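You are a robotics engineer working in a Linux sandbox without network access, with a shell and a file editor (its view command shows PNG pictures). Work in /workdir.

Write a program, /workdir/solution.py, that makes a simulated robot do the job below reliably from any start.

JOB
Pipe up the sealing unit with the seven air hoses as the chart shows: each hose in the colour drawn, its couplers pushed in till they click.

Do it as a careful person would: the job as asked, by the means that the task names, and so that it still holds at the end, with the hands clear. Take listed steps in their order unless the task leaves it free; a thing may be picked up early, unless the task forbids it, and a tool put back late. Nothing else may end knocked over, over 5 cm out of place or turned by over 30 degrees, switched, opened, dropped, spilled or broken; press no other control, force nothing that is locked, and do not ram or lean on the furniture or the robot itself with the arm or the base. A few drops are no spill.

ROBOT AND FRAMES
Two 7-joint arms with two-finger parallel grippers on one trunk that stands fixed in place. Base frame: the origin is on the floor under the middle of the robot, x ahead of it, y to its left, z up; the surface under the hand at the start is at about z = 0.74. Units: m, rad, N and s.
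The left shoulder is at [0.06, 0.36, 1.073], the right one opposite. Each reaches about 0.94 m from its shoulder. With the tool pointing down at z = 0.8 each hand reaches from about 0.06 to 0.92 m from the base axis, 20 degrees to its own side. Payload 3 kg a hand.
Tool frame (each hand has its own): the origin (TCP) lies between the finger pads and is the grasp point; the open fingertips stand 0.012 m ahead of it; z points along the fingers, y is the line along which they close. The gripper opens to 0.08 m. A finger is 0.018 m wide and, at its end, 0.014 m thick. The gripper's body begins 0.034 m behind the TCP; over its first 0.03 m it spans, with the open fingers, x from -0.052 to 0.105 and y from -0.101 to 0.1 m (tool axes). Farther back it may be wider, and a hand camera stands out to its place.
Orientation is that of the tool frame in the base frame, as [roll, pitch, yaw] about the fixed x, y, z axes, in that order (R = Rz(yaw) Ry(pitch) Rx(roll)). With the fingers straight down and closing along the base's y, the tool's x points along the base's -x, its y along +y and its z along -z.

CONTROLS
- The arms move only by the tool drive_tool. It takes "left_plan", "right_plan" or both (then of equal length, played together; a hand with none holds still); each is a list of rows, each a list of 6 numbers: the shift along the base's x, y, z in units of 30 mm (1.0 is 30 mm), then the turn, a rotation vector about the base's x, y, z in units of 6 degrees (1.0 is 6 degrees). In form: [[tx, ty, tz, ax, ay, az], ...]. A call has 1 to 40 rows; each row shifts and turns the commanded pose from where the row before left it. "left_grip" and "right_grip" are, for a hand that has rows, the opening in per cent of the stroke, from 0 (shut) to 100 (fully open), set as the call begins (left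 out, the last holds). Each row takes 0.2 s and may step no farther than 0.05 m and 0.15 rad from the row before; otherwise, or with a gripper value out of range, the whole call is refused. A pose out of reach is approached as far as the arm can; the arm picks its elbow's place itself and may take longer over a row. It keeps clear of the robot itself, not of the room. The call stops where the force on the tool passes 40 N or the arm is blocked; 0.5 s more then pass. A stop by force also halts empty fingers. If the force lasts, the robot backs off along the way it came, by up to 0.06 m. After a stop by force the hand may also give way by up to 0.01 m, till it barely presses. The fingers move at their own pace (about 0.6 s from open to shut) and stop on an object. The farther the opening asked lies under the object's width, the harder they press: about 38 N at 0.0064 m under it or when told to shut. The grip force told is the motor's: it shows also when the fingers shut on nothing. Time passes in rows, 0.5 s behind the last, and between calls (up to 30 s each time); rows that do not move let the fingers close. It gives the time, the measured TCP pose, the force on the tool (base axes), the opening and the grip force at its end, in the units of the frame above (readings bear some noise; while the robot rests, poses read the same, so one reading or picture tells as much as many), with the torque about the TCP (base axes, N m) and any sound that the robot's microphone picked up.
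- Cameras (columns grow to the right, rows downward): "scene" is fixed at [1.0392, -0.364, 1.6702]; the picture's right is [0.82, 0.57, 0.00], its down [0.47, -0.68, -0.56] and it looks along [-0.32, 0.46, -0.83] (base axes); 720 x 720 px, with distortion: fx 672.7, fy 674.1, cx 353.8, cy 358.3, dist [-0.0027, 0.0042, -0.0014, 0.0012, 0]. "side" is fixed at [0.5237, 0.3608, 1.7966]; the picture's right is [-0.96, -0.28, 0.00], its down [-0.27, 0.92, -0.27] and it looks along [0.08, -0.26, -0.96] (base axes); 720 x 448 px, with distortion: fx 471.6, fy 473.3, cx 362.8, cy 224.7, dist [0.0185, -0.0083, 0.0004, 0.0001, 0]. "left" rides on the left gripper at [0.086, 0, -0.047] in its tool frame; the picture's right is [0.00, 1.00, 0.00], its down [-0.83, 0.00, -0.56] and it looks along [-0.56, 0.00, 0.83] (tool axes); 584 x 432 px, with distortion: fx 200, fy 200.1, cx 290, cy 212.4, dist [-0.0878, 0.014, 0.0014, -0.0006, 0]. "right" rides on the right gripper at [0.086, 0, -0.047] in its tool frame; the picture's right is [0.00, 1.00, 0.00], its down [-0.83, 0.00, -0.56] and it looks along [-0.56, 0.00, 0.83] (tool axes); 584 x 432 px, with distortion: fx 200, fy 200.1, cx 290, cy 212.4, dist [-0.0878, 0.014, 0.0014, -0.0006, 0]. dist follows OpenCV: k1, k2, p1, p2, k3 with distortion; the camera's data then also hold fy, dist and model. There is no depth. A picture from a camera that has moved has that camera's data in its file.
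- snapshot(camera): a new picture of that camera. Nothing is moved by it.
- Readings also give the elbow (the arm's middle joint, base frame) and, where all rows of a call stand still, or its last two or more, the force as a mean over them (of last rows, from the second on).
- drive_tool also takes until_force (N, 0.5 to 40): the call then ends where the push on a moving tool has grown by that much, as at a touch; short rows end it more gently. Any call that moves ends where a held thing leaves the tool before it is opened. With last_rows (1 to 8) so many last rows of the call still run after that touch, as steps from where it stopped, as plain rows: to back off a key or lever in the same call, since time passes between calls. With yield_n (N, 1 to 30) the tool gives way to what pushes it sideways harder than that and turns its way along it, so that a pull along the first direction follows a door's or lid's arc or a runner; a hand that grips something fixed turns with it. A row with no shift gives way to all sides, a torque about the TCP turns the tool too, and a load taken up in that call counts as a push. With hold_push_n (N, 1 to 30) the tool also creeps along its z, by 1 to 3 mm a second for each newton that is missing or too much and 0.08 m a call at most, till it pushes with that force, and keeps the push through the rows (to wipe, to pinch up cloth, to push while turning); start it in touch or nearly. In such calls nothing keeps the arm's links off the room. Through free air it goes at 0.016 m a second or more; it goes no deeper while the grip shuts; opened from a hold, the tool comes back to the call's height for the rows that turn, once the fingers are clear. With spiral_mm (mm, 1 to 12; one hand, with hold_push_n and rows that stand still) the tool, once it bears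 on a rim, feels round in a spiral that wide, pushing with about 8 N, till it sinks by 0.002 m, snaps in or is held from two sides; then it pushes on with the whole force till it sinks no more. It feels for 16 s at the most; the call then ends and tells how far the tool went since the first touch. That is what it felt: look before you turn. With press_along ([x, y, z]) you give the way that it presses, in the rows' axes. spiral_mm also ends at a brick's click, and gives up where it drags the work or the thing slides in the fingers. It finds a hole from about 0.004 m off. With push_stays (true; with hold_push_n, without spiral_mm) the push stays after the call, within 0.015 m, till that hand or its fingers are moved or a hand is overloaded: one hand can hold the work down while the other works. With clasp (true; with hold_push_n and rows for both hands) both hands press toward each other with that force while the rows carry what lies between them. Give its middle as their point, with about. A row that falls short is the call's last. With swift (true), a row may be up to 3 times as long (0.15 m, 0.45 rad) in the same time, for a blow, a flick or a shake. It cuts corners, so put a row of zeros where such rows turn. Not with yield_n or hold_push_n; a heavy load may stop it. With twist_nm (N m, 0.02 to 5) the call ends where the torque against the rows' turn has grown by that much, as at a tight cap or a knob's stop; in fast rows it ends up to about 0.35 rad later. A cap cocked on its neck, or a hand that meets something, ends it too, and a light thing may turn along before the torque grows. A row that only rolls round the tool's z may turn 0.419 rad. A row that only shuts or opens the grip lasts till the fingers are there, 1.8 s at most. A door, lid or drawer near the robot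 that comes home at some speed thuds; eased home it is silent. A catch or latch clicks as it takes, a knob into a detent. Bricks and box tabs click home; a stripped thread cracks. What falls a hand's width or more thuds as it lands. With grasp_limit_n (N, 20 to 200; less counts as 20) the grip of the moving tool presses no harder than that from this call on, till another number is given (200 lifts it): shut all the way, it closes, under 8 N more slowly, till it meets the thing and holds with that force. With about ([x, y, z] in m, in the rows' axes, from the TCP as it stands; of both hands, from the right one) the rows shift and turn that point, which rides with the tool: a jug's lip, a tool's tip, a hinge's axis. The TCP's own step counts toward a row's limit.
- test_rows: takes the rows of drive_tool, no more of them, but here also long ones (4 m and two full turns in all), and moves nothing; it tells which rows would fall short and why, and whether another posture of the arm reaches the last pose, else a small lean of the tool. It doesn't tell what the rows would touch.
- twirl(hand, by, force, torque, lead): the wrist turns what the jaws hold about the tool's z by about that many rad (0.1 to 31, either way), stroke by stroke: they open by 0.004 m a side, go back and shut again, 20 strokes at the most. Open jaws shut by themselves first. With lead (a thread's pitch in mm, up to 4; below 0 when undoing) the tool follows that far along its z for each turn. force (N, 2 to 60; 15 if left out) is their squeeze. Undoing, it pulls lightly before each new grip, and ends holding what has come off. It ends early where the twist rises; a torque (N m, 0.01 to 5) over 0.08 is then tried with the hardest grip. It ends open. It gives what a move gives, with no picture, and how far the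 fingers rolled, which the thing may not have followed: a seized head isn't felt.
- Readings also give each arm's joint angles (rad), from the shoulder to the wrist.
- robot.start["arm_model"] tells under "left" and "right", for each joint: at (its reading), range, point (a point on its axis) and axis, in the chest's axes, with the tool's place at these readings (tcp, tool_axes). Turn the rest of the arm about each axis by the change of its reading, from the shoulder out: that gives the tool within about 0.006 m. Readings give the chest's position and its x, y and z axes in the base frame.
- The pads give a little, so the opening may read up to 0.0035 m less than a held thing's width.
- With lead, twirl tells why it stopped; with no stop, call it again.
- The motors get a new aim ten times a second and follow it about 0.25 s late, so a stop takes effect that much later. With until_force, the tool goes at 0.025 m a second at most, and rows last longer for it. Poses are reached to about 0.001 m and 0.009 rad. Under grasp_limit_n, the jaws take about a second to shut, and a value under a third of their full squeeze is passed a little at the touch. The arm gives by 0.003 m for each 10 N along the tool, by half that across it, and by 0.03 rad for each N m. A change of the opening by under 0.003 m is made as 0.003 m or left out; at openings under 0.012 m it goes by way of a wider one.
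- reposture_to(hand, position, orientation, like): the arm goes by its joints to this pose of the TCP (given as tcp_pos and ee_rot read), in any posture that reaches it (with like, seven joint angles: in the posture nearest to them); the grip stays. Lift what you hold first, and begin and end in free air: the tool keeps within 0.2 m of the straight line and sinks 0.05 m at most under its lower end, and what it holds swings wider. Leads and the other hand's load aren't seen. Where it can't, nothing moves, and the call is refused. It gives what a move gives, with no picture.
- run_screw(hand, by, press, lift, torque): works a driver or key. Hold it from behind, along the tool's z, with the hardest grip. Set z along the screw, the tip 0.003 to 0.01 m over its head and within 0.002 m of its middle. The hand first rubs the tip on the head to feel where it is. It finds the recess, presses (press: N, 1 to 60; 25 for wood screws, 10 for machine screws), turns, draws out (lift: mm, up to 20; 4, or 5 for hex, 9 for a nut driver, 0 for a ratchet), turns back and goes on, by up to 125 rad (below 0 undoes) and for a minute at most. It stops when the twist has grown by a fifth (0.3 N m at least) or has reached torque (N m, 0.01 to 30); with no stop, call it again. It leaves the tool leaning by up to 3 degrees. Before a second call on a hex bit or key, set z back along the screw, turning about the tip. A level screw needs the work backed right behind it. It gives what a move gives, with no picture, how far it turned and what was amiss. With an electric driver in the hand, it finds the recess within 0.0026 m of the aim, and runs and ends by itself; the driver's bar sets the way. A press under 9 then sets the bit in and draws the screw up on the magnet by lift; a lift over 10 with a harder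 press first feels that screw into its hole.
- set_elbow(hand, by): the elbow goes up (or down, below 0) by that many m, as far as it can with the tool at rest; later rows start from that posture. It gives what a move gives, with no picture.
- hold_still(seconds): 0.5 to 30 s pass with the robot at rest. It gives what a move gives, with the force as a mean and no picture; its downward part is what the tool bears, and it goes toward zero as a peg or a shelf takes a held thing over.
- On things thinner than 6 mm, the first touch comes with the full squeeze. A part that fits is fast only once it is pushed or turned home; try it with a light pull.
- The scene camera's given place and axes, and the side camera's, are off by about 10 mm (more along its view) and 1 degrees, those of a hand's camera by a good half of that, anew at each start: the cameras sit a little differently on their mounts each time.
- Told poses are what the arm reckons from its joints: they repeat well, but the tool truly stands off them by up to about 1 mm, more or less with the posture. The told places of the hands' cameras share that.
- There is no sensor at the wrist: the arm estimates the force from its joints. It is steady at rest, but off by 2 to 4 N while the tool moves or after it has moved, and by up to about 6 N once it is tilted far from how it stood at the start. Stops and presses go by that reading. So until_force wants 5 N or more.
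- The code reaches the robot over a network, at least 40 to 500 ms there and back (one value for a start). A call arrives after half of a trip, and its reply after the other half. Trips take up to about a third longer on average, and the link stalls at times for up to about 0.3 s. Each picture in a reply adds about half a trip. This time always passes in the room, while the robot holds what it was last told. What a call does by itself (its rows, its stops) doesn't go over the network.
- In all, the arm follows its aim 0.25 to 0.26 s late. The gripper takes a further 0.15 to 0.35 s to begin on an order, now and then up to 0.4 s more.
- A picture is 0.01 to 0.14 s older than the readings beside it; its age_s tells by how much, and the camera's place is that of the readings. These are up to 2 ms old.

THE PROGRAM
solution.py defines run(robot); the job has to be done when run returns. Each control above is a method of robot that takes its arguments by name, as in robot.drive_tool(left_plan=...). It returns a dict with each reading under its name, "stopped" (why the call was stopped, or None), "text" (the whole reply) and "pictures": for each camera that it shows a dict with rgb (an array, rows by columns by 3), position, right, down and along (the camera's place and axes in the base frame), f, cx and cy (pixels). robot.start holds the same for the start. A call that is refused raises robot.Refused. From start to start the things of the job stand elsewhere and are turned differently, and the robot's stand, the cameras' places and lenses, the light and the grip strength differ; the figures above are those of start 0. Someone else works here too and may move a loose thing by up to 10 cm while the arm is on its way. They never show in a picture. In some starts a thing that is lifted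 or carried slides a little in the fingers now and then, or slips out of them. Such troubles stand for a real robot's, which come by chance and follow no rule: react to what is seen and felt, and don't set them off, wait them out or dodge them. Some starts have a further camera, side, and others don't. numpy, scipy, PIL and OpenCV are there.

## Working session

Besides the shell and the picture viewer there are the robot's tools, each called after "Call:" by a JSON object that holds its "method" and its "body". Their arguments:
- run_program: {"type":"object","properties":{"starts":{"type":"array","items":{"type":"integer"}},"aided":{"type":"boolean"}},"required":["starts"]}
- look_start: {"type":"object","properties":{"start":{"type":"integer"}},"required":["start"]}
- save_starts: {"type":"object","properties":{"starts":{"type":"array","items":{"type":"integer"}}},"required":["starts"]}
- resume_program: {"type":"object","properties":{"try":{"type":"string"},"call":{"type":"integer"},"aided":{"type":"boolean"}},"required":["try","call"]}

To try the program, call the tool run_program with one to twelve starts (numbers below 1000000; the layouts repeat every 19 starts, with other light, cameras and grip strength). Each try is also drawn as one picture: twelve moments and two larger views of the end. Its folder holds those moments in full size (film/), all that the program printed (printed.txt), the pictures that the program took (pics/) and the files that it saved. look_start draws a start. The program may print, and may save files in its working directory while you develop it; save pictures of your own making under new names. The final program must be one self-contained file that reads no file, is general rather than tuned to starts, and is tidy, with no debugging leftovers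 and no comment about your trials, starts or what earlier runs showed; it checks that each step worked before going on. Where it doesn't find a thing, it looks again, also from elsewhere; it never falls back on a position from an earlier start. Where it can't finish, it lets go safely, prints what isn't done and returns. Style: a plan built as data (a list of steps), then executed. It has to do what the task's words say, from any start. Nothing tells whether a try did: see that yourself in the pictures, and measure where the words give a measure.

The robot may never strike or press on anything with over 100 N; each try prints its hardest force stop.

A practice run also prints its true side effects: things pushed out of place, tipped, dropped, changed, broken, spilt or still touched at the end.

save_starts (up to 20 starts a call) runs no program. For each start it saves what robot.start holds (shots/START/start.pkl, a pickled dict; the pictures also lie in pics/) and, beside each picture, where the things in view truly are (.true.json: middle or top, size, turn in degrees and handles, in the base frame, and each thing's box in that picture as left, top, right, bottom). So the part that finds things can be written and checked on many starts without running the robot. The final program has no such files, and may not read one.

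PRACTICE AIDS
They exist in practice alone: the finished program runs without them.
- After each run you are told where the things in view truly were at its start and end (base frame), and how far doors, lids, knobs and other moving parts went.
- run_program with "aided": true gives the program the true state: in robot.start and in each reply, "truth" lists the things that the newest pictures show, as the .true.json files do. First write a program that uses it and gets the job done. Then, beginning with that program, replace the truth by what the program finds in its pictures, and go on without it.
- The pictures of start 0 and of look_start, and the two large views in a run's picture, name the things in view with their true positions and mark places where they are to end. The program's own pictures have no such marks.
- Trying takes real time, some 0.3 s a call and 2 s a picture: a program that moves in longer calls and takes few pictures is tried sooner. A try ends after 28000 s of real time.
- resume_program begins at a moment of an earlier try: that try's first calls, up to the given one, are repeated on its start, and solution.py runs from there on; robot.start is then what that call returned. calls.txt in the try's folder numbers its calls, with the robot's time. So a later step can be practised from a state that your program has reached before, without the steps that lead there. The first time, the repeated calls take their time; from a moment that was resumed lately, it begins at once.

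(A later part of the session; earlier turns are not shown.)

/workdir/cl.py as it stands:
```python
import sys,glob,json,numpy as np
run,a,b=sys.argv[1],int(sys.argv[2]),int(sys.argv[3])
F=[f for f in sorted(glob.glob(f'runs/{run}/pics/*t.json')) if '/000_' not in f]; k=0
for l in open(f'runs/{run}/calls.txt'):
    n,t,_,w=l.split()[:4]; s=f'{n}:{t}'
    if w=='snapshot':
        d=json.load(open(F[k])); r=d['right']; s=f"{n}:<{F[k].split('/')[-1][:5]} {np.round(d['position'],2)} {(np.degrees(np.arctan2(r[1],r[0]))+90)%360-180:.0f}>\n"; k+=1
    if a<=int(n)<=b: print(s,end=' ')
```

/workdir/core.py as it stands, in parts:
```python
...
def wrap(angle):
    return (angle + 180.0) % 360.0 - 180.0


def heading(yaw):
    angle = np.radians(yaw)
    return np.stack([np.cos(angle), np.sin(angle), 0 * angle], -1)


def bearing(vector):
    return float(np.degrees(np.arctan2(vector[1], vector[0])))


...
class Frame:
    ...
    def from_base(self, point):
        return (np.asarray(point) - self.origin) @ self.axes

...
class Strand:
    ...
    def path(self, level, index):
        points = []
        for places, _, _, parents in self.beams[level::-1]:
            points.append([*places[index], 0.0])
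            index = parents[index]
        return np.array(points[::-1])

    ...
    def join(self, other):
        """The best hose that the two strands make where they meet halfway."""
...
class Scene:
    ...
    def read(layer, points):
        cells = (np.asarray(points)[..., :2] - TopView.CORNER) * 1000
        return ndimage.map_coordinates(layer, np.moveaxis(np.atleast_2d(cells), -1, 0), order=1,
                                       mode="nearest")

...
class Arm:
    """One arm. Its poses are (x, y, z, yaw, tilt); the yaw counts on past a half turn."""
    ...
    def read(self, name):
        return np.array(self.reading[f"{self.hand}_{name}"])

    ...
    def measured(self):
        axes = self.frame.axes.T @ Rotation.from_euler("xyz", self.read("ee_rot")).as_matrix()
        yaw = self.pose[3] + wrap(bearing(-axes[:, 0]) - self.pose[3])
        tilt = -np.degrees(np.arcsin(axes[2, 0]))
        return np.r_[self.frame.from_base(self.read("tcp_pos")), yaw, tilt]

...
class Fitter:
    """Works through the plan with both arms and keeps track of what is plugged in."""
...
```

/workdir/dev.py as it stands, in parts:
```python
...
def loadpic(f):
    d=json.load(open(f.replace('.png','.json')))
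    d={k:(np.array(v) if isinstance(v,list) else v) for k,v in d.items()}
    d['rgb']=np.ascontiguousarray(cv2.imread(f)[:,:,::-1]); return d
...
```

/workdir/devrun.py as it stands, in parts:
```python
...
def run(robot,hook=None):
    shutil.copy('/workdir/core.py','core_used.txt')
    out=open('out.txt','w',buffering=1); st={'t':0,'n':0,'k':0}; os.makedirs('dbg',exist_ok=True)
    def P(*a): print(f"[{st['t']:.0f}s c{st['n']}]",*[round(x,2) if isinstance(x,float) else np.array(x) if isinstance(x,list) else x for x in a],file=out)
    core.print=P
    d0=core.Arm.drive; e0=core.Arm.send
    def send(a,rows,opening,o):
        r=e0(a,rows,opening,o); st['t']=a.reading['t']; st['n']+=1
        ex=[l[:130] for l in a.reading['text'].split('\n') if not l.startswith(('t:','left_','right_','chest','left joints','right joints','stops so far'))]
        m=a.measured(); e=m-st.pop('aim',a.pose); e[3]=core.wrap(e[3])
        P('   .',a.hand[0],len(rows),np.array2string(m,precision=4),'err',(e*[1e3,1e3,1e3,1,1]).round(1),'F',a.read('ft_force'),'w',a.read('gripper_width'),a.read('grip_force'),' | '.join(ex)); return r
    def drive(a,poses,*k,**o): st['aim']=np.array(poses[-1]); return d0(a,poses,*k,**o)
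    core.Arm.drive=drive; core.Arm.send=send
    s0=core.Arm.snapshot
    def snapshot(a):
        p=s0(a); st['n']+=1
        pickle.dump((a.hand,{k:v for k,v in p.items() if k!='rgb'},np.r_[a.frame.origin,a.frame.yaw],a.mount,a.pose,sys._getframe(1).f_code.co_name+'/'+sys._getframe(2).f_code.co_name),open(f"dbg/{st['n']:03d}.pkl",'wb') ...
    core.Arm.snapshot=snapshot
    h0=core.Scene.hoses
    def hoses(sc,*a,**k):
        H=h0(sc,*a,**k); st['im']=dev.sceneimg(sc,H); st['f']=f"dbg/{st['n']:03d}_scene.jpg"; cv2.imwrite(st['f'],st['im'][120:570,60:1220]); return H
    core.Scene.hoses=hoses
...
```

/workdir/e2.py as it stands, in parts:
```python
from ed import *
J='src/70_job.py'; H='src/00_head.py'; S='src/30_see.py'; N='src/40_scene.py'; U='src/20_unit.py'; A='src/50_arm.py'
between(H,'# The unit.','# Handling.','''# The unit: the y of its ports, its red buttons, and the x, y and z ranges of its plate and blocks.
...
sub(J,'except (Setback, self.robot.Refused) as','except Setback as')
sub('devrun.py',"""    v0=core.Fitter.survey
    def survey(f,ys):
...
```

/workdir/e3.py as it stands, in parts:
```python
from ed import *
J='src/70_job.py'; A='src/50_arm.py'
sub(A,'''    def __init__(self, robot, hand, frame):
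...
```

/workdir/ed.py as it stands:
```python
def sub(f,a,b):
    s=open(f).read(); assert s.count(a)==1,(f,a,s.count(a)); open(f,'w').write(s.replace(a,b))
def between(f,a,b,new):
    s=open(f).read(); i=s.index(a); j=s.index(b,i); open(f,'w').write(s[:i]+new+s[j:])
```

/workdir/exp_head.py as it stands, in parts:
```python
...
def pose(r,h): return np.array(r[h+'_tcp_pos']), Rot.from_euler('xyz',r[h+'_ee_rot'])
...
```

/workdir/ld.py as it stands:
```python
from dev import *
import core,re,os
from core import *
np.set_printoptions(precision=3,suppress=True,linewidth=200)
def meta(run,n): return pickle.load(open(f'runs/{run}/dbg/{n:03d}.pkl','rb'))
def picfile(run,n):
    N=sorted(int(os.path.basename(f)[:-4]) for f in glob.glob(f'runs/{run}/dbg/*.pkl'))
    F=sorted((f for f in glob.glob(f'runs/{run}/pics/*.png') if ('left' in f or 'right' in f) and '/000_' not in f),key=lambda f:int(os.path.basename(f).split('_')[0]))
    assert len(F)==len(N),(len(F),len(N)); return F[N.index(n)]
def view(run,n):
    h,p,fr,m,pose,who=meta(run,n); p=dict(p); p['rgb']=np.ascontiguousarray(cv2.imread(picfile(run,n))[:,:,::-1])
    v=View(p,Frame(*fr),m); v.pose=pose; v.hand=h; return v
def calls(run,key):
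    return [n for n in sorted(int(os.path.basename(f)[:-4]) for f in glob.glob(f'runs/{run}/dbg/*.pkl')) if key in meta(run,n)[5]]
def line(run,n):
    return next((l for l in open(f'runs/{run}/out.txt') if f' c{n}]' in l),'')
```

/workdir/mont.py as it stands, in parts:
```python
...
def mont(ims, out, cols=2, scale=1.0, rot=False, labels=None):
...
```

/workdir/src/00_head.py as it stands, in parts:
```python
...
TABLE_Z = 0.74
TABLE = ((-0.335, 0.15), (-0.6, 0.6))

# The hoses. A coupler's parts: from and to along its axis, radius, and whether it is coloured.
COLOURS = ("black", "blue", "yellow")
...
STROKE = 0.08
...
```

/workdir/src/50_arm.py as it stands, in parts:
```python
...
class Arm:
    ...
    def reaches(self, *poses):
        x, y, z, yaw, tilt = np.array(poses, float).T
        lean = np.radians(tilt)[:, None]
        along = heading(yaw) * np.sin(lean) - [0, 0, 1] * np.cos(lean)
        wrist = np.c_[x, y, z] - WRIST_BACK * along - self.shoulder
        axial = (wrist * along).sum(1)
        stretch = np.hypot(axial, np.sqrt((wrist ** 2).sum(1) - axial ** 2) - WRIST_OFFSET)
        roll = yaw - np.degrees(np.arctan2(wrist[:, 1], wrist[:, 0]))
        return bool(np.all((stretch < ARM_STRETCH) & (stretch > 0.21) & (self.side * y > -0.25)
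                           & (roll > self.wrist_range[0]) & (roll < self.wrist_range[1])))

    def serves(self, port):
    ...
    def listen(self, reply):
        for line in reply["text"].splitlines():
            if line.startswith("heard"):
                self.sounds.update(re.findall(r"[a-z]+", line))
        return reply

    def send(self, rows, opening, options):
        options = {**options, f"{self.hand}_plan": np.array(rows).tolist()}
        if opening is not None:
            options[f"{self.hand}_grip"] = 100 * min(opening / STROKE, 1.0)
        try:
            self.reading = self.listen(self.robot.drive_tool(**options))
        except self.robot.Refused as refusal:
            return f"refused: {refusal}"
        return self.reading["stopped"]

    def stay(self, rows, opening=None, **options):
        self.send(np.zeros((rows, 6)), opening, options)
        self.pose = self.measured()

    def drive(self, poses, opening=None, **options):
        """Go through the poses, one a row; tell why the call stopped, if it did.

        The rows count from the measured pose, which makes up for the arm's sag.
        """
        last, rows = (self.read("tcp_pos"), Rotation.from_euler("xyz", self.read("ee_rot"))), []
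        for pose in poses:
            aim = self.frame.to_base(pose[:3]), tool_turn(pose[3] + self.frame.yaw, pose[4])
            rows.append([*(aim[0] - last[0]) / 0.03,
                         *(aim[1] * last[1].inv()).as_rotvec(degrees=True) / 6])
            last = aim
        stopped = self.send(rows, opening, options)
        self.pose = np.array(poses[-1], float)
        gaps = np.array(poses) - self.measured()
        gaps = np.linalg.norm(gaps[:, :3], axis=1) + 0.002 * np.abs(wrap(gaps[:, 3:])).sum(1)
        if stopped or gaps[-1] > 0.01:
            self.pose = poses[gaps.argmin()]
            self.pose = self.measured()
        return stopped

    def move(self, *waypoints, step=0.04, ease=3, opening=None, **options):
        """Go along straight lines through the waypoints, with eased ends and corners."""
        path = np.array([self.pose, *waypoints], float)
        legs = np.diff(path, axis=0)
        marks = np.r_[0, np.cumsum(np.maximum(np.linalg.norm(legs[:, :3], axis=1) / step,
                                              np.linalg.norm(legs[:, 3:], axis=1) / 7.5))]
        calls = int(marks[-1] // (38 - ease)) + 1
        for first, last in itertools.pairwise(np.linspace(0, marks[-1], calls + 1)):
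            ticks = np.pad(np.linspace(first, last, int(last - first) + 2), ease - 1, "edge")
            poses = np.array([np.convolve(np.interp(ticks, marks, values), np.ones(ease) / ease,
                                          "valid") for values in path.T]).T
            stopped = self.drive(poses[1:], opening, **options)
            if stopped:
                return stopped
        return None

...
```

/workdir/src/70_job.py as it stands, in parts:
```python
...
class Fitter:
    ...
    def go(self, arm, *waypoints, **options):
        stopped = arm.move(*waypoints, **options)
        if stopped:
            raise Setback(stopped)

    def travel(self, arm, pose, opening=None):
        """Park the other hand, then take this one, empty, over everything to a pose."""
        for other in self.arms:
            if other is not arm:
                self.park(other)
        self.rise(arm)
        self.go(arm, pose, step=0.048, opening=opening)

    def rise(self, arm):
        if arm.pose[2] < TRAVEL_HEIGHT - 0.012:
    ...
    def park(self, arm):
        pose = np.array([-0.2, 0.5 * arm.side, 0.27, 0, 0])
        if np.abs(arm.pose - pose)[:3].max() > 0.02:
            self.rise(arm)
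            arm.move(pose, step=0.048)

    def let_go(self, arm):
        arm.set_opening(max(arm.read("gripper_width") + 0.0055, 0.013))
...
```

```bash
cd /workdir; python3 - <<'EOF'
from ld import *
L=[f'runs/018_start80/pics/{n}_right.png' for n in (214,216,244)]
for f in L: d=loadpic(f); print(d['position'],d['right'],d['along'])
mont(L,'v/a.jpg',3,1,True)
EOF
cat > solution.py <<'EOF'
import sys,pickle; sys.path.insert(0,'/workdir')
import core, numpy as np
np.set_printoptions(precision=3,suppress=True,linewidth=200)
def run(robot):
    robot.start['arm_model']=pickle.load(open('/workdir/shots/0/start.pkl','rb'))['arm_model']
    print([l for l in robot.start['text'].split('\n') if not l.startswith(('left_','chest'))])
    for h in ('left','right'):
        a=core.Arm(robot,h,set())
        print(a.measured().round(3),'E',a.read('elbow'),'q',np.degrees(a.read('joint angles')).round(),a.reading['t'])
EOF
```

```text
[ 0.451 -0.086  1.025] [-0.004  1.     0.003] [ 0.378  0.004 -0.926]
[ 0.421 -0.03   0.901] [ 0.771 -0.637  0.001] [-0.423 -0.513 -0.747]
[0.505 0.067 0.919] [ 0.836 -0.549 -0.002] [-0.344 -0.521 -0.781]
```

Call:
{"method": "resume_program", "body": {"try": "018_start80", "call": 181}}

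```text
start 80: the program ran to its end; ended at 518 s after 0 calls; force stops 0; side effects: none; picture: runs/022_start80/film.png
truly, at the start (base frame, m): black air hose middle [0.369, 0.477, 0.744]; black coupler middle [0.387, 0.349, 0.747], turned -170.0 degrees; black coupler middle [0.428, 0.369, 0.747], turned -158.0 degrees; blue air hose middle [0.443, -0.218, 0.743]; blue coupler middle [0.39, -0.103, 0.747], turned 157.0 degrees; blue coupler middle [0.433, -0.091, 0.747], turned 164.0 degrees; black air hose middle [0.545, 0.44, 0.743]; black coupler middle [0.576, 0.317, 0.747], turned 30.0 degrees; black coupler middle [0.617, 0.335, 0.747], turned -176.0 degrees; blue air hose middle [0.44, 0.441, 0.743]; blue coupler middle [0.483, 0.323, 0.747], turned -164.0 degrees; blue coupler middle [0.522, 0.345, 0.747], turned -164.0 degrees; yellow air hose middle [0.455, 0.114, 0.743]; yellow coupler middle [0.367, 0.204, 0.747], turned 160.0 degrees; yellow coupler middle [0.404, 0.23, 0.747], turned -172.0 degrees; black air hose middle [0.496, -0.341, 0.744]
truly, at the end (base frame, m): black air hose middle [0.369, 0.477, 0.744]; black coupler middle [0.387, 0.349, 0.747], turned -170.0 degrees; black coupler middle [0.428, 0.369, 0.747], turned -158.0 degrees; blue air hose middle [0.546, -0.091, 0.759]; blue coupler middle [0.648, -0.095, 0.783], turned 92.0 degrees; blue coupler middle [0.648, -0.04, 0.782], turned -103.0 degrees; black air hose middle [0.529, 0.171, 0.768]; black coupler middle [0.648, 0.195, 0.782], turned -90.0 degrees; black coupler middle [0.648, 0.14, 0.782], turned 90.0 degrees; blue air hose middle [0.44, 0.441, 0.743]; blue coupler middle [0.483, 0.323, 0.747], turned -164.0 degrees; blue coupler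 middle [0.522, 0.345, 0.747], turned -163.0 degrees; yellow air hose middle [0.49, 0.014, 0.752]; yellow coupler middle [0.366, -0.087, 0.747], turned 131.0 degrees; yellow coupler middle [0.647, 0.02, 0.783], turned -117.0 degrees; black air hose middle [0.53, -0.079, 0.768]
['t: 517.7', 'right_tcp_pos: [0.5248, 0.012, 0.9599]', 'right_ee_rot: [-3.14, -0.209, -3.133]', 'right_ft_force: [1.5, -0.3, 1.6]', 'right_ft_torque: [0.25, 0.1, 0.0]', 'right_gripper_width: 0.0799', 'right_grip_force: 0.0', 'right_joint angles: [-1.415, -1.147, 1.628, 1.77, 1.159, 1.649, -0.012]', 'right_elbow: [0.097, -0.061, 1.1989]', "right joints allow a turn about the tool's z of: [2.094, -3.84]"]
[0.458 0.551 0.27  0.149 0.401] E [0.131 0.242 1.369] q [-89. -29.  61. 142.  31.  56. -49.] 517.7
[  0.525   0.012   0.22    0.492 -11.975] E [ 0.097 -0.061  1.199] q [-81. -66.  93. 101.  66.  94.  -1.] 517.7
```

View /workdir/v/a.jpg

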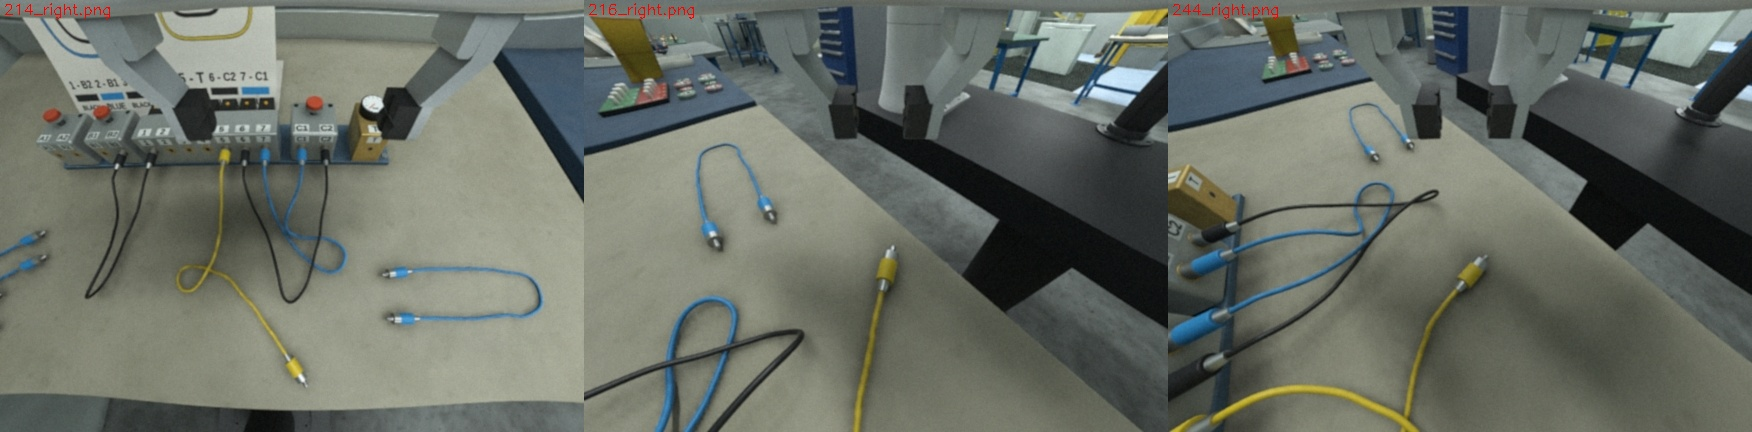

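```bash
cd /workdir; cat > e4.py <<'EOF'
from ed import *
J='src/70_job.py'; A='src/50_arm.py'; H='src/00_head.py'
sub(H,'''TABLE = ((-0.335, 0.15), (-0.6, 0.6))
''','''TABLE = ((-0.335, 0.15), (-0.6, 0.6))
LEFTMOST = 0.52  # keeps the wrist off the wall at the table's left end
''')
sub(A,'''(stretch > 0.21) & (self.side * y > -0.25)
                           & (roll >''','''(stretch > 0.21)
                           & (self.side * y > -0.25) & (y < LEFTMOST)
                           & (roll >''')
between(A,'    def send(self, rows','    def stay(','''    def call(self, control, **arguments):
        """Use one of the robot's controls; tell why the call stopped, if it did."""
        try:
            self.reading = self.listen(control(**arguments))
        except self.robot.Refused as refusal:
            return f"refused: {refusal}"
        return self.reading["stopped"]

    def send(self, rows, opening, options):
        options = {**options, f"{self.hand}_plan": np.array(rows).tolist()}
        if opening is not None:
            options[f"{self.hand}_grip"] = 100 * min(opening / STROKE, 1.0)
        return self.call(self.robot.drive_tool, **options)

    def raise_elbow(self):
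        """Bring an elbow that has swung to one side back up, with the tool at rest."""
        aside = heading(bearing(self.pose[:3] - self.shoulder) + 90)
        if abs((self.frame.from_base(self.read("elbow")) - self.shoulder) @ aside) > 0.09:
            self.call(self.robot.set_elbow, hand=self.hand, by=0.3)

    def untwist(self):
        """In free air, undo the twist that the upper arm gathers from move to move."""
        first, _, twist, elbow, _, wrist, last = self.read("joint angles")
        if abs(twist) > 0.5:
            self.call(self.robot.reposture_to, hand=self.hand,
                      position=self.read("tcp_pos").tolist(),
                      orientation=self.read("ee_rot").tolist(),
                      like=[first + twist, 0.0, 0.0, elbow, 0.0, wrist, last])

''')
sub(A,'''        if stopped or gaps[-1] > 0.01:
            self.pose''','''        if not stopped and gaps[-1] > 0.02:
            stopped = f"the {self.hand} arm fell short"
        if stopped:
            self.pose''')
sub(A,'''            stopped = self.drive(poses[1:], opening, **options)
''','''            if self.pose[2] > 0.08:
                self.raise_elbow()
            stopped = self.drive(poses[1:], opening, **options)
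''')
sub(J,'''        self.go(arm, pose, step=0.048, opening=opening)
''','''        self.go(arm, pose, step=0.048, opening=opening)
        arm.untwist()
''')
sub(J,'''            arm.move(pose, step=0.048)
''','''            arm.move(pose, step=0.048)
            arm.untwist()
''')
between('devrun.py','    d0=core.Arm.drive; e0','    s0=core.Arm.snapshot','''    d0=core.Arm.drive; e0=core.Arm.call
    def call(a,c,**o):
        r=e0(a,c,**o); st['t']=a.reading['t']; st['n']+=1
        ex=[l[:130] for l in a.reading['text'].split('\\n') if not l.startswith(('t:','left_','right_','chest','left joints','right joints','stops so far'))]
        if r and r.startswith('refused'): ex=[r]
        m=a.measured(); e=m-st.pop('aim',a.pose); e[3]=core.wrap(e[3]); E=a.frame.from_base(a.read('elbow'))
        asd=(E-a.shoulder)@core.heading(core.bearing(m[:3]-a.shoulder)+90)
        P('   .',a.hand[0],len(o[a.hand+'_plan']) if a.hand+'_plan' in o else 'REP' if 'like' in o else 'ELB',np.array2string(m,precision=4),'err',(e*[1e3,1e3,1e3,1,1]).round(1),'F',a.read('ft_force'),'w',a.read('gripper_width'),a.read('grip_force'),'Ey %.3f as %.3f q'%(E[1],asd),np.degrees(a.read('joint angles')).astype(int),' | '.join(ex)); return r
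    def drive(a,poses,*k,**o): st['aim']=np.array(poses[-1]); return d0(a,poses,*k,**o)
    core.Arm.drive=drive; core.Arm.call=call
''')
EOF
python3 e4.py; sh build.sh; python3 -c "import core, devrun"; cp sol_dev.py solution.py; python3 cl.py 018_start1000 235 340;  python3 cl.py 018_start53 55 100
```

```text
235:678.0 236:680.8 237:682.2 238:686.0 239:690.5 240:693.3 241:696.9 242:701.7 243:703.5 244:704.5 245:709.4 246:710.8 247:712.3 248:714.5 249:<292_r [ 0.45 -0.18  1.02] 0>
 250:721.5 251:<294_r [ 0.56 -0.15  0.89] 126>
 252:726.4 253:729.1 254:730.3 255:735.8 256:737.5 257:744.5 258:746.5 259:747.9 260:748.9 261:757.5 262:759.5 263:761.1 264:765.8 265:767.8 266:769.8 267:771.4 268:773.2 269:777.7 270:<314_r [ 0.45 -0.11  1.03] 0>
 271:785.4 272:<316_r [ 0.52 -0.15  0.89] 123>
 273:790.0 274:792.8 275:794.2 276:799.6 277:801.4 278:802.4 279:809.9 280:811.9 281:813.4 282:814.4 283:823.6 284:825.4 285:827.0 286:831.7 287:833.6 288:835.6 289:837.0 290:838.8 291:843.4 292:<338_r [ 0.45 -0.23  1.02] -0>
 293:850.5 294:<340_r [ 0.52 -0.15  0.89] 128>
 295:855.4 296:858.2 297:859.5 298:865.1 299:866.9 300:874.1 301:876.1 302:877.5 303:878.5 304:886.9 305:888.8 306:890.4 307:894.9 308:896.8 309:898.8 310:900.1 311:901.9 312:906.5 313:<360_r [ 0.38 -0.15  1.02] 0>
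 314:914.0 315:<362_r [ 0.46 -0.11  0.89] 88>
 316:917.6 317:920.4 318:921.8 319:926.2 320:928.0 321:932.8 322:934.5 323:936.1 324:938.9 325:<373_r [ 0.45 -0.43  1.02] 0>
 326:941.9 327:<375_r [ 0.45 -0.1   1.02] 0>
 328:945.7 329:948.4 330:<378_l [0.45 0.23 1.03] 0>
 331:960.2 332:962.3 333:<381_r [ 0.36 -0.56  0.89] -23>
 334:965.8 335:968.5 336:969.7 337:972.5 338:977.1 339:979.5 340:983.0 55:147.0 56:<072_r [ 0.55 -0.43  1.02] 0>
 57:150.0 58:<074_r [ 0.55 -0.1   1.02] 0>
 59:153.7 60:155.8 61:<078_l [0.55 0.23 1.02] 0>
 62:167.4 63:170.0 64:<082_r [ 0.73 -0.55  0.89] 37>
 65:175.6 66:178.3 67:179.5 68:181.2 69:183.6 70:<089_r [ 0.55 -0.37  1.02] 0>
 71:186.6 72:<091_r [ 0.55 -0.04  1.02] 0>
 73:190.6 74:192.3 75:<095_l [0.55 0.29 1.02] -0>
 76:203.5 77:207.1 78:<099_r [ 0.52 -0.35  0.89] 82>
 79:211.0 80:213.7 81:214.9 82:218.6 83:223.2 84:226.5 85:230.1 86:234.8 87:236.6 88:237.5 89:243.2 90:244.6 91:246.2 92:248.3 93:<117_r [ 0.55 -0.34  1.02] 0>
 94:255.9 95:<119_r [ 0.55 -0.38  0.89] -86>
 96:259.1 97:261.9 98:263.3 99:267.8 100:269.6 
```

```bash
cd /workdir; python3 - <<'EOF'
from ld import *
L=[f'runs/018_start1000/pics/{n}_right.png' for n in (294,316,340,362)]+['runs/018_start53/pics/082_right.png']
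for f in L: d=loadpic(f); print(d['position'],d['right'],d['along'])
mont([cv2.imread(f)[0:330,130:450] for f in L],'v/a.jpg',5,1.1,True)
EOF
```

```text
[ 0.555 -0.154  0.888] [-0.806 -0.592  0.003] [-0.411  0.558 -0.721]
[ 0.52  -0.153  0.887] [-0.838 -0.546 -0.004] [-0.377  0.583 -0.72 ]
[ 0.523 -0.148  0.888] [-0.789 -0.615 -0.004] [-0.425  0.55  -0.718]
[ 0.455 -0.113  0.887] [-0.999  0.042 -0.002] [ 0.031  0.699 -0.715]
[ 0.728 -0.553  0.887] [-0.605  0.797 -0.002] [ 0.555  0.419 -0.719]
```

View /workdir/v/a.jpg

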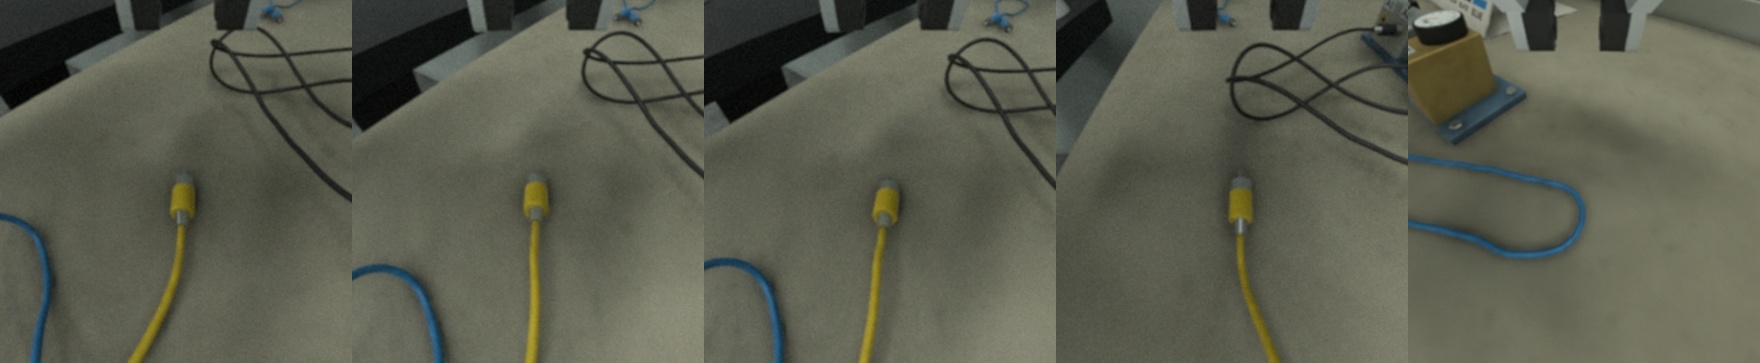

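```bash
cd /workdir; cat > solution.py <<'EOF'
import sys; sys.path.insert(0,'/workdir')
import devrun
def run(robot):
    def hook(core,st,P):
        p0=core.Fitter.push_home
        def push(f,hold,port): hold.arm.snapshot(); P('HELD',hold.hose.near.colour,port); return p0(f,hold,port)
        core.Fitter.push_home=push
    devrun.run(robot,hook)
EOF
```

```text
(no output)
```

Call:
{"method": "run_program", "body": {"starts": [40,80,1000,53,60,63,69,73]}}

```text
start 40: the program ran to its end; ended at 894 s after 371 calls; force stops 0; side effects: none; picture: runs/023_start40/film.png
truly, at the start (base frame, m): black air hose middle [0.371, 0.4, 0.743]; black coupler middle [0.394, 0.275, 0.747], turned 27.0 degrees; black coupler middle [0.436, 0.291, 0.747], turned -168.0 degrees; blue air hose middle [0.457, -0.242, 0.743]; blue coupler middle [0.505, -0.125, 0.747], turned 140.0 degrees; blue coupler middle [0.543, -0.149, 0.747], turned 82.0 degrees; black air hose middle [0.629, 0.291, 0.743]; black coupler middle [0.557, 0.19, 0.747], turned -28.0 degrees; black coupler middle [0.595, 0.167, 0.747], turned 142.0 degrees; blue air hose middle [0.471, 0.226, 0.743]; blue coupler middle [0.469, 0.096, 0.747], turned 179.0 degrees; blue coupler middle [0.511, 0.113, 0.747], turned -165.0 degrees; yellow air hose middle [0.485, -0.089, 0.743]; yellow coupler middle [0.499, 0.028, 0.747], turned 165.0 degrees; yellow coupler middle [0.544, 0.026, 0.747], turned 160.0 degrees; black air hose middle [0.617, -0.272, 0.743]
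truly, at the end (base frame, m): black air hose middle [0.537, 0.14, 0.765]; black coupler middle [0.648, 0.235, 0.782], turned -91.0 degrees; black coupler middle [0.647, 0.031, 0.782], turned -75.0 degrees; blue air hose middle [0.53, -0.113, 0.766]; blue coupler middle [0.648, -0.145, 0.782], turned -90.0 degrees; blue coupler middle [0.647, -0.09, 0.783], turned 155.0 degrees; black air hose middle [0.526, 0.121, 0.765]; black coupler middle [0.648, 0.145, 0.782], turned 93.0 degrees; black coupler middle [0.648, 0.09, 0.782], turned -80.0 degrees; blue air hose middle [0.553, 0.159, 0.758]; blue coupler middle [0.648, 0.18, 0.782], turned 79.0 degrees; blue coupler middle [0.647, 0.061, 0.782], turned -68.0 degrees; yellow air hose middle [0.542, -0.136, 0.783]; yellow coupler middle [0.647, -0.25, 0.783], turned -144.0 degrees; yellow coupler middle [0.647, -0.031, 0.782], turned 93.0 degrees; black air hose middle [0.53, -0.112, 0.769]
plugged 14

start 80: the program ran to its end; ended at 836 s after 327 calls; force stops 0; side effects: none; picture: runs/023_start80/film.png
truly, at the start (base frame, m): black air hose middle [0.369, 0.477, 0.744]; black coupler middle [0.387, 0.349, 0.747], turned -170.0 degrees; black coupler middle [0.428, 0.369, 0.747], turned -158.0 degrees; blue air hose middle [0.443, -0.218, 0.743]; blue coupler middle [0.39, -0.103, 0.747], turned 157.0 degrees; blue coupler middle [0.433, -0.091, 0.747], turned 164.0 degrees; black air hose middle [0.545, 0.44, 0.743]; black coupler middle [0.576, 0.317, 0.747], turned 30.0 degrees; black coupler middle [0.617, 0.335, 0.747], turned -176.0 degrees; blue air hose middle [0.44, 0.441, 0.743]; blue coupler middle [0.483, 0.323, 0.747], turned -164.0 degrees; blue coupler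 middle [0.522, 0.345, 0.747], turned -164.0 degrees; yellow air hose middle [0.455, 0.114, 0.743]; yellow coupler middle [0.367, 0.204, 0.747], turned 160.0 degrees; yellow coupler middle [0.404, 0.23, 0.747], turned -172.0 degrees; black air hose middle [0.496, -0.341, 0.744]
truly, at the end (base frame, m): black air hose middle [0.536, 0.175, 0.777]; black coupler middle [0.648, 0.285, 0.782], turned 99.0 degrees; black coupler middle [0.648, 0.08, 0.782], turned -92.0 degrees; blue air hose middle [0.526, -0.07, 0.767]; blue coupler middle [0.648, -0.095, 0.782], turned 88.0 degrees; blue coupler middle [0.648, -0.04, 0.782], turned -90.0 degrees; black air hose middle [0.536, 0.156, 0.763]; black coupler middle [0.648, 0.195, 0.782], turned -86.0 degrees; black coupler middle [0.648, 0.141, 0.782], turned 89.0 degrees; blue air hose middle [0.548, 0.186, 0.774]; blue coupler middle [0.648, 0.32, 0.782], turned 92.0 degrees; blue coupler middle [0.647, 0.051, 0.783], turned -93.0 degrees; yellow air hose middle [0.538, -0.098, 0.779]; yellow coupler middle [0.648, -0.2, 0.782], turned -88.0 degrees; yellow coupler middle [0.648, 0.02, 0.782], turned 92.0 degrees; black air hose middle [0.539, -0.091, 0.771]
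plugged 14

start 1000: the program ran to its end; ended at 959 s after 354 calls; force stops 0; side effects: none; picture: runs/023_start1000/film.png
truly, at the start (base frame, m): black air hose middle [0.451, 0.144, 0.743]; black coupler middle [0.457, 0.02, 0.747], turned 15.0 degrees; black coupler middle [0.501, 0.029, 0.747], turned -178.0 degrees; blue air hose middle [0.367, -0.4, 0.743]; blue coupler middle [0.368, -0.274, 0.747], turned 79.0 degrees; blue coupler middle [0.412, -0.282, 0.747], turned 120.0 degrees; black air hose middle [0.604, 0.26, 0.743]; black coupler middle [0.573, 0.137, 0.747], turned 2.0 degrees; black coupler middle [0.618, 0.134, 0.747], turned 155.0 degrees; blue air hose middle [0.38, 0.204, 0.743]; blue coupler middle [0.397, 0.079, 0.747], turned 165.0 degrees; blue coupler middle [0.44, 0.093, 0.747], turned 54.0 degrees; yellow air hose middle [0.437, -0.196, 0.743]; yellow coupler middle [0.473, -0.099, 0.747], turned 168.0 degrees; yellow coupler middle [0.518, -0.1, 0.747], turned 166.0 degrees; black air hose middle [0.462, -0.336, 0.743]
truly, at the end (base frame, m): black air hose middle [0.537, 0.033, 0.762]; black coupler middle [0.648, 0.045, 0.782], turned -90.0 degrees; black coupler middle [0.648, -0.01, 0.782], turned -93.0 degrees; blue air hose middle [0.546, 0.044, 0.769]; blue coupler middle [0.648, -0.1, 0.782], turned -89.0 degrees; blue coupler middle [0.648, 0.17, 0.782], turned -89.0 degrees; black air hose middle [0.535, 0.035, 0.774]; black coupler middle [0.648, 0.135, 0.782], turned -96.0 degrees; black coupler middle [0.647, -0.069, 0.783], turned 19.0 degrees; blue air hose middle [0.553, 0.053, 0.77]; blue coupler middle [0.648, 0.08, 0.782], turned -90.0 degrees; blue coupler middle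 [0.648, -0.04, 0.782], turned -74.0 degrees; yellow air hose middle [0.54, -0.25, 0.764]; yellow coupler middle [0.648, -0.35, 0.782], turned -90.0 degrees; yellow coupler middle [0.648, -0.13, 0.782], turned -105.0 degrees; black air hose middle [0.532, -0.232, 0.758]
plugged 14

start 53: the program ran to its end; ended at 1141 s after 444 calls; force stops 1, the hardest at 41 N; side effects: none; picture: runs/023_start53/film.png
truly, at the start (base frame, m): black air hose middle [0.514, 0.289, 0.743]; black coupler middle [0.472, 0.17, 0.747], turned -4.0 degrees; black coupler middle [0.516, 0.162, 0.747], turned 150.0 degrees; blue air hose middle [0.486, -0.401, 0.743]; blue coupler middle [0.482, -0.275, 0.747], turned 166.0 degrees; blue coupler middle [0.526, -0.281, 0.747], turned 93.0 degrees; black air hose middle [0.697, 0.142, 0.744]; black coupler middle [0.626, 0.04, 0.747], turned -25.0 degrees; black coupler middle [0.665, 0.018, 0.747], turned 146.0 degrees; blue air hose middle [0.643, 0.101, 0.743]; blue coupler middle [0.572, -0.004, 0.747], turned 124.0 degrees; blue coupler middle [0.613, -0.022, 0.747], turned 127.0 degrees; yellow air hose middle [0.522, -0.194, 0.743]; yellow coupler middle [0.561, -0.099, 0.747], turned 168.0 degrees; yellow coupler middle [0.606, -0.099, 0.747], turned 150.0 degrees; black air hose middle [0.592, -0.293, 0.743]
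truly, at the end (base frame, m): black air hose middle [0.628, 0.029, 0.764]; black coupler middle [0.748, 0.045, 0.782], turned -97.0 degrees; black coupler middle [0.747, -0.009, 0.782], turned -66.0 degrees; blue air hose middle [0.661, 0.034, 0.784]; blue coupler middle [0.748, 0.17, 0.782], turned -88.0 degrees; blue coupler middle [0.748, -0.1, 0.782], turned 101.0 degrees; black air hose middle [0.646, 0.049, 0.77]; black coupler middle [0.747, -0.069, 0.782], turned 104.0 degrees; black coupler middle [0.748, 0.135, 0.782], turned 89.0 degrees; blue air hose middle [0.637, 0.043, 0.768]; blue coupler middle [0.748, -0.039, 0.782], turned 87.0 degrees; blue coupler middle [0.748, 0.08, 0.782], turned 79.0 degrees; yellow air hose middle [0.64, -0.255, 0.765]; yellow coupler middle [0.748, -0.35, 0.782], turned -88.0 degrees; yellow coupler middle [0.747, -0.131, 0.782], turned -116.0 degrees; black air hose middle [0.635, -0.222, 0.772]
plugged 14

start 60: the program ran to its end; ended at 939 s after 354 calls; force stops 1, the hardest at 40 N; side effects: none; picture: runs/023_start60/film.png
truly, at the start (base frame, m): black air hose middle [0.439, 0.418, 0.743]; black coupler middle [0.381, 0.305, 0.747], turned -10.0 degrees; black coupler middle [0.424, 0.292, 0.747], turned 146.0 degrees; blue air hose middle [0.499, -0.156, 0.744]; blue coupler middle [0.439, -0.046, 0.747], turned -163.0 degrees; blue coupler middle [0.481, -0.029, 0.747], turned -155.0 degrees; black air hose middle [0.492, 0.327, 0.747]; black coupler middle [0.527, 0.205, 0.747], turned 36.0 degrees; black coupler middle [0.566, 0.228, 0.747], turned 168.0 degrees; blue air hose middle [0.521, 0.467, 0.743]; blue coupler middle [0.466, 0.353, 0.747], turned 144.0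 degrees; blue coupler middle [0.509, 0.341, 0.747], turned 139.0 degrees; yellow air hose middle [0.465, 0.001, 0.743]; yellow coupler middle [0.419, 0.119, 0.747], turned 116.0 degrees; yellow coupler middle [0.463, 0.127, 0.747], turned 167.0 degrees; black air hose middle [0.487, -0.271, 0.743]
truly, at the end (base frame, m): black air hose middle [0.536, 0.237, 0.767]; black coupler middle [0.648, 0.335, 0.782], turned -90.0 degrees; black coupler middle [0.648, 0.13, 0.782], turned -85.0 degrees; blue air hose middle [0.546, 0.24, 0.773]; blue coupler middle [0.647, 0.101, 0.782], turned 95.0 degrees; blue coupler middle [0.648, 0.37, 0.782], turned -88.0 degrees; black air hose middle [0.539, 0.222, 0.755]; black coupler middle [0.648, 0.245, 0.782], turned -89.0 degrees; black coupler middle [0.648, 0.19, 0.782], turned -87.0 degrees; blue air hose middle [0.539, 0.231, 0.765]; blue coupler middle [0.648, 0.28, 0.782], turned -90.0 degrees; blue coupler middle [0.648, 0.16, 0.782], turned -90.0 degrees; yellow air hose middle [0.539, -0.043, 0.766]; yellow coupler middle [0.648, -0.15, 0.782], turned -90.0 degrees; yellow coupler middle [0.648, 0.07, 0.782], turned -92.0 degrees; black air hose middle [0.534, -0.03, 0.772]
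plugged 14

start 63: the program ran to its end; ended at 1654 s after 612 calls; force stops 0; side effects: none; picture: runs/023_start63/film.png
truly, at the start (base frame, m): black air hose middle [0.485, 0.323, 0.743]; black coupler middle [0.449, 0.201, 0.747], turned -1.0 degrees; black coupler middle [0.494, 0.196, 0.747], turned 153.0 degrees; blue air hose middle [0.479, -0.369, 0.743]; blue coupler middle [0.474, -0.257, 0.747], turned -173.0 degrees; blue coupler middle [0.518, -0.245, 0.747], turned 55.0 degrees; black air hose middle [0.715, 0.272, 0.743]; black coupler middle [0.621, 0.186, 0.747], turned -33.0 degrees; black coupler middle [0.656, 0.159, 0.747], turned 119.0 degrees; blue air hose middle [0.631, 0.123, 0.743]; blue coupler middle [0.634, 0.04, 0.747], turned 40.0 degrees; blue coupler middle [0.67, 0.013, 0.747], turned 133.0 degrees; yellow air hose middle [0.472, -0.097, 0.743]; yellow coupler middle [0.458, 0.028, 0.747], turned 123.0 degrees; yellow coupler middle [0.503, 0.025, 0.747], turned 150.0 degrees; black air hose middle [0.553, -0.522, 0.744]
truly, at the end (base frame, m): black air hose middle [0.581, 0.016, 0.762]; black coupler middle [0.698, 0.045, 0.782], turned -88.0 degrees; black coupler middle [0.697, -0.01, 0.781], turned -122.0 degrees; blue air hose middle [0.596, -0.173, 0.767]; blue coupler middle [0.698, -0.245, 0.782], turned -100.0 degrees; blue coupler middle [0.698, -0.189, 0.782], turned -85.0 degrees; black air hose middle [0.611, 0.028, 0.775]; black coupler middle [0.698, 0.135, 0.782], turned -85.0 degrees; black coupler middle [0.697, -0.069, 0.782], turned 90.0 degrees; blue air hose middle [0.618, 0.046, 0.769]; blue coupler middle [0.698, 0.171, 0.782], turned 88.0 degrees; blue coupler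 middle [0.698, -0.1, 0.782], turned -92.0 degrees; yellow air hose middle [0.587, -0.248, 0.778]; yellow coupler middle [0.698, -0.35, 0.782], turned -89.0 degrees; yellow coupler middle [0.697, -0.131, 0.782], turned -71.0 degrees; black air hose middle [0.588, -0.236, 0.77]
plugged 14

start 69: the program ran to its end; ended at 1132 s after 409 calls; force stops 0; side effects: none; picture: runs/023_start69/film.png
truly, at the start (base frame, m): black air hose middle [0.451, 0.145, 0.743]; black coupler middle [0.457, 0.02, 0.747], turned 15.0 degrees; black coupler middle [0.501, 0.029, 0.747], turned -178.0 degrees; blue air hose middle [0.367, -0.4, 0.743]; blue coupler middle [0.368, -0.274, 0.747], turned 79.0 degrees; blue coupler middle [0.412, -0.282, 0.747], turned 120.0 degrees; black air hose middle [0.604, 0.26, 0.743]; black coupler middle [0.573, 0.137, 0.747], turned 2.0 degrees; black coupler middle [0.618, 0.134, 0.747], turned 155.0 degrees; blue air hose middle [0.379, 0.205, 0.743]; blue coupler middle [0.397, 0.079, 0.747], turned 165.0 degrees; blue coupler middle [0.44, 0.094, 0.747], turned 54.0 degrees; yellow air hose middle [0.437, -0.196, 0.743]; yellow coupler middle [0.473, -0.099, 0.747], turned 168.0 degrees; yellow coupler middle [0.518, -0.099, 0.747], turned 166.0 degrees; black air hose middle [0.462, -0.335, 0.743]
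truly, at the end (base frame, m): black air hose middle [0.537, 0.049, 0.77]; black coupler middle [0.648, 0.045, 0.782], turned 88.0 degrees; black coupler middle [0.647, -0.009, 0.782], turned -87.0 degrees; blue air hose middle [0.527, -0.227, 0.769]; blue coupler middle [0.648, -0.245, 0.782], turned 92.0 degrees; blue coupler middle [0.648, -0.19, 0.782], turned -114.0 degrees; black air hose middle [0.538, 0.037, 0.763]; black coupler middle [0.648, 0.135, 0.782], turned -91.0 degrees; black coupler middle [0.648, -0.07, 0.782], turned -88.0 degrees; blue air hose middle [0.53, 0.03, 0.763]; blue coupler middle [0.648, 0.08, 0.782], turned 89.0 degrees; blue coupler middle [0.647, -0.039, 0.782], turned -82.0 degrees; yellow air hose middle [0.554, -0.232, 0.779]; yellow coupler middle [0.648, -0.35, 0.782], turned -94.0 degrees; yellow coupler middle [0.648, -0.13, 0.782], turned 90.0 degrees; black air hose middle [0.529, -0.227, 0.765]
plugged 14

start 73: the program ran to its end; ended at 908 s after 362 calls; force stops 0; side effects: none; picture: runs/023_start73/film.png
truly, at the start (base frame, m): black air hose middle [0.433, 0.284, 0.743]; black coupler middle [0.463, 0.198, 0.747], turned -13.0 degrees; black coupler middle [0.505, 0.185, 0.747], turned 153.0 degrees; blue air hose middle [0.478, -0.178, 0.743]; blue coupler middle [0.458, -0.061, 0.747], turned -172.0 degrees; blue coupler middle [0.501, -0.05, 0.747], turned 61.0 degrees; black air hose middle [0.607, 0.327, 0.743]; black coupler middle [0.566, 0.207, 0.747], turned -3.0 degrees; black coupler middle [0.61, 0.2, 0.747], turned 151.0 degrees; blue air hose middle [0.47, 0.423, 0.743]; blue coupler middle [0.441, 0.3, 0.747], turned 11.0 degrees; blue coupler middle [0.486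, 0.298, 0.747], turned 151.0 degrees; yellow air hose middle [0.405, 0.033, 0.743]; yellow coupler middle [0.362, 0.152, 0.747], turned 123.0 degrees; yellow coupler middle [0.407, 0.16, 0.747], turned 152.0 degrees; black air hose middle [0.54, -0.169, 0.743]
truly, at the end (base frame, m): black air hose middle [0.557, 0.108, 0.757]; black coupler middle [0.647, 0.141, 0.782], turned 47.0 degrees; black coupler middle [0.648, 0.195, 0.782], turned -81.0 degrees; blue air hose middle [0.528, -0.077, 0.762]; blue coupler middle [0.648, -0.095, 0.782], turned -90.0 degrees; blue coupler middle [0.648, -0.04, 0.783], turned 172.0 degrees; black air hose middle [0.54, 0.178, 0.763]; black coupler middle [0.648, 0.285, 0.782], turned 92.0 degrees; black coupler middle [0.647, 0.082, 0.782], turned 86.0 degrees; blue air hose middle [0.54, 0.193, 0.769]; blue coupler middle [0.648, 0.23, 0.782], turned -90.0 degrees; blue coupler middle [0.648, 0.11, 0.782], turned -86.0 degrees; yellow air hose middle [0.538, -0.097, 0.768]; yellow coupler middle [0.648, -0.2, 0.782], turned -89.0 degrees; yellow coupler middle [0.647, 0.02, 0.782], turned -85.0 degrees; black air hose middle [0.537, -0.078, 0.77]
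plugged 14
```

```bash
cd /workdir; cat > rep.py <<'EOF'
import sys,glob,re,numpy as np
for f in sorted(glob.glob(f'runs/{sys.argv[1]}*/out.txt')):
    T=open(f).read(); L=T.split('\n')
    E={h:np.array([[float(x) for x in m] for m in re.findall(rf'c(\d+)\]\s+\. {h} .*Ey (\S+) as (\S+)',T)] or [[0,0,0]]) for h in 'lr'}
    print('==',f.split('/')[1],'maxEy %.3f@%d'%(E['l'][:,1].max(),E['l'][E['l'][:,1].argmax(),0]),'aside',[(float(e[:,2].min()),float(e[:,2].max())) for e in E.values()],'REP',T.count('REP'),'ELB',T.count('ELB'),'shifts',T.count(' shift '),'pushes',T.count('first touch'),L[-2])
    for l in L:
        if re.search(r"trying|FEEL|not |INSPECT \{|CRASH|giving",l) and '    . ' not in l: print('   ',l[:150])
        elif re.search(r'refused|heard: (?!snap )|blocked|passed 40|limit',l): print('   ',re.sub(r' +',' ',re.sub(r'err .*? F','F',re.sub(r'Ey .*?\]','',l)))[:230])
EOF
python3 rep.py 023
```

```text
== 023_start1000 maxEy 0.541@61 aside [(-0.088, 0.084), (-0.104, 0.101)] REP 12 ELB 0 shifts 3 pushes 14 [959s c354] END 14 cpu 160.09
== 023_start40 maxEy 0.445@254 aside [(-0.078, 0.093), (-0.082, 0.061)] REP 11 ELB 0 shifts 4 pushes 14 [894s c371] END 14 cpu 187.35
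== 023_start53 maxEy 0.478@194 aside [(-0.094, 0.133), (-0.088, 0.101)] REP 5 ELB 0 shifts 4 pushes 16 [1141s c444] END 14 cpu 201.14
    [688s c262] . l 16 [ -0.1731 0.1062 0.2306 -43.155 10.7143] F [-0.5 -1.7 3.1] w 0.013 44.1 heard: pop, pop | stopped in row 11 (left hand): the force on the tool passed its limit at 41 N (the readings are from after the stop); the
    [688s c262] trying again: stopped in row 11 (left hand): the force on the tool passed its limit at 41 N (the readings are from after the stop); the co
    [705s c272] INSPECT {'2', 'B1'}
    [705s c272] FEEL 2
    [714s c276] port 2 is not plugged
    [716s c278] FEEL B1
    [728s c283] port B1 is not plugged
== 023_start60 maxEy 0.340@9 aside [(-0.123, 0.103), (-0.091, 0.185)] REP 15 ELB 5 shifts 3 pushes 14 [939s c354] END 14 cpu 173.8
    [532s c205] . r 1 [-0.1601 -0.4627 0.0141 25.3237 10.3132] F [-1.6 -0.2 -1.1] w 0.0028 34.9 stopped in row 1 (right hand): the force on the tool passed its limit at 40 N (the readings are from after the stop); the commande
== 023_start63 maxEy 0.510@560 aside [(-0.094, 0.106), (-0.137, 0.101)] REP 14 ELB 1 shifts 11 pushes 24 [1654s c612] END 14 cpu 308.03
    [886s c340] trying again: the fingers closed to 0.0 mm
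    [930s c356] . l 5 [ -0.1981 0.0819 0.1002 -26.9987 9.9122] F [ 1.3 -2.8 -1.7] w 0.0026 38.1 heard: pop
    [951s c369] INSPECT {'2'}
    [951s c369] FEEL 2
    [959s c373] port 2 is not plugged
    [983s c383] trying again: the fingers closed to 0.0 mm
    [1020s c400] . l 9 [ -0.1347 0.3295 0.2213 -0.3562 -12.0321] F [ 0.1 -1.5 1. ] w 0.0797 0.0 heard: pop
    [1083s c426] INSPECT {'3'}
    [1083s c426] FEEL 3
    [1091s c430] port 3 is not plugged
    [1114s c440] trying again: the fingers closed to 0.0 mm
    [1118s c444] trying again: the free end of the black hose from 3 to A2 cannot be taken
    [1408s c543] trying again: no click at port A1
    [1488s c565] trying again: no click at port A1
    [1571s c587] trying again: no click at port A1
== 023_start69 maxEy 0.530@63 aside [(-0.147, 0.077), (-0.105, 0.072)] REP 10 ELB 1 shifts 6 pushes 14 [1132s c409] END 14 cpu 216.43
    [616s c222] trying again: the hose does not lie as it seemed to
    [1038s c371] trying again: the fingers closed to 0.0 mm
== 023_start73 maxEy 0.377@302 aside [(-0.057, 0.094), (-0.09, 0.125)] REP 14 ELB 2 shifts 3 pushes 15 [908s c362] END 14 cpu 167.11
    [468s c186] trying again: the free end of the black hose from 1 to B2 is not in sight
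    [474s c188] trying again: the free end of the black hose from 1 to B2 is not in sight
== 023_start80 maxEy 0.390@281 aside [(-0.074, 0.084), (-0.077, 0.317)] REP 13 ELB 5 shifts 1 pushes 15 [836s c327] END 14 cpu 148.21
```

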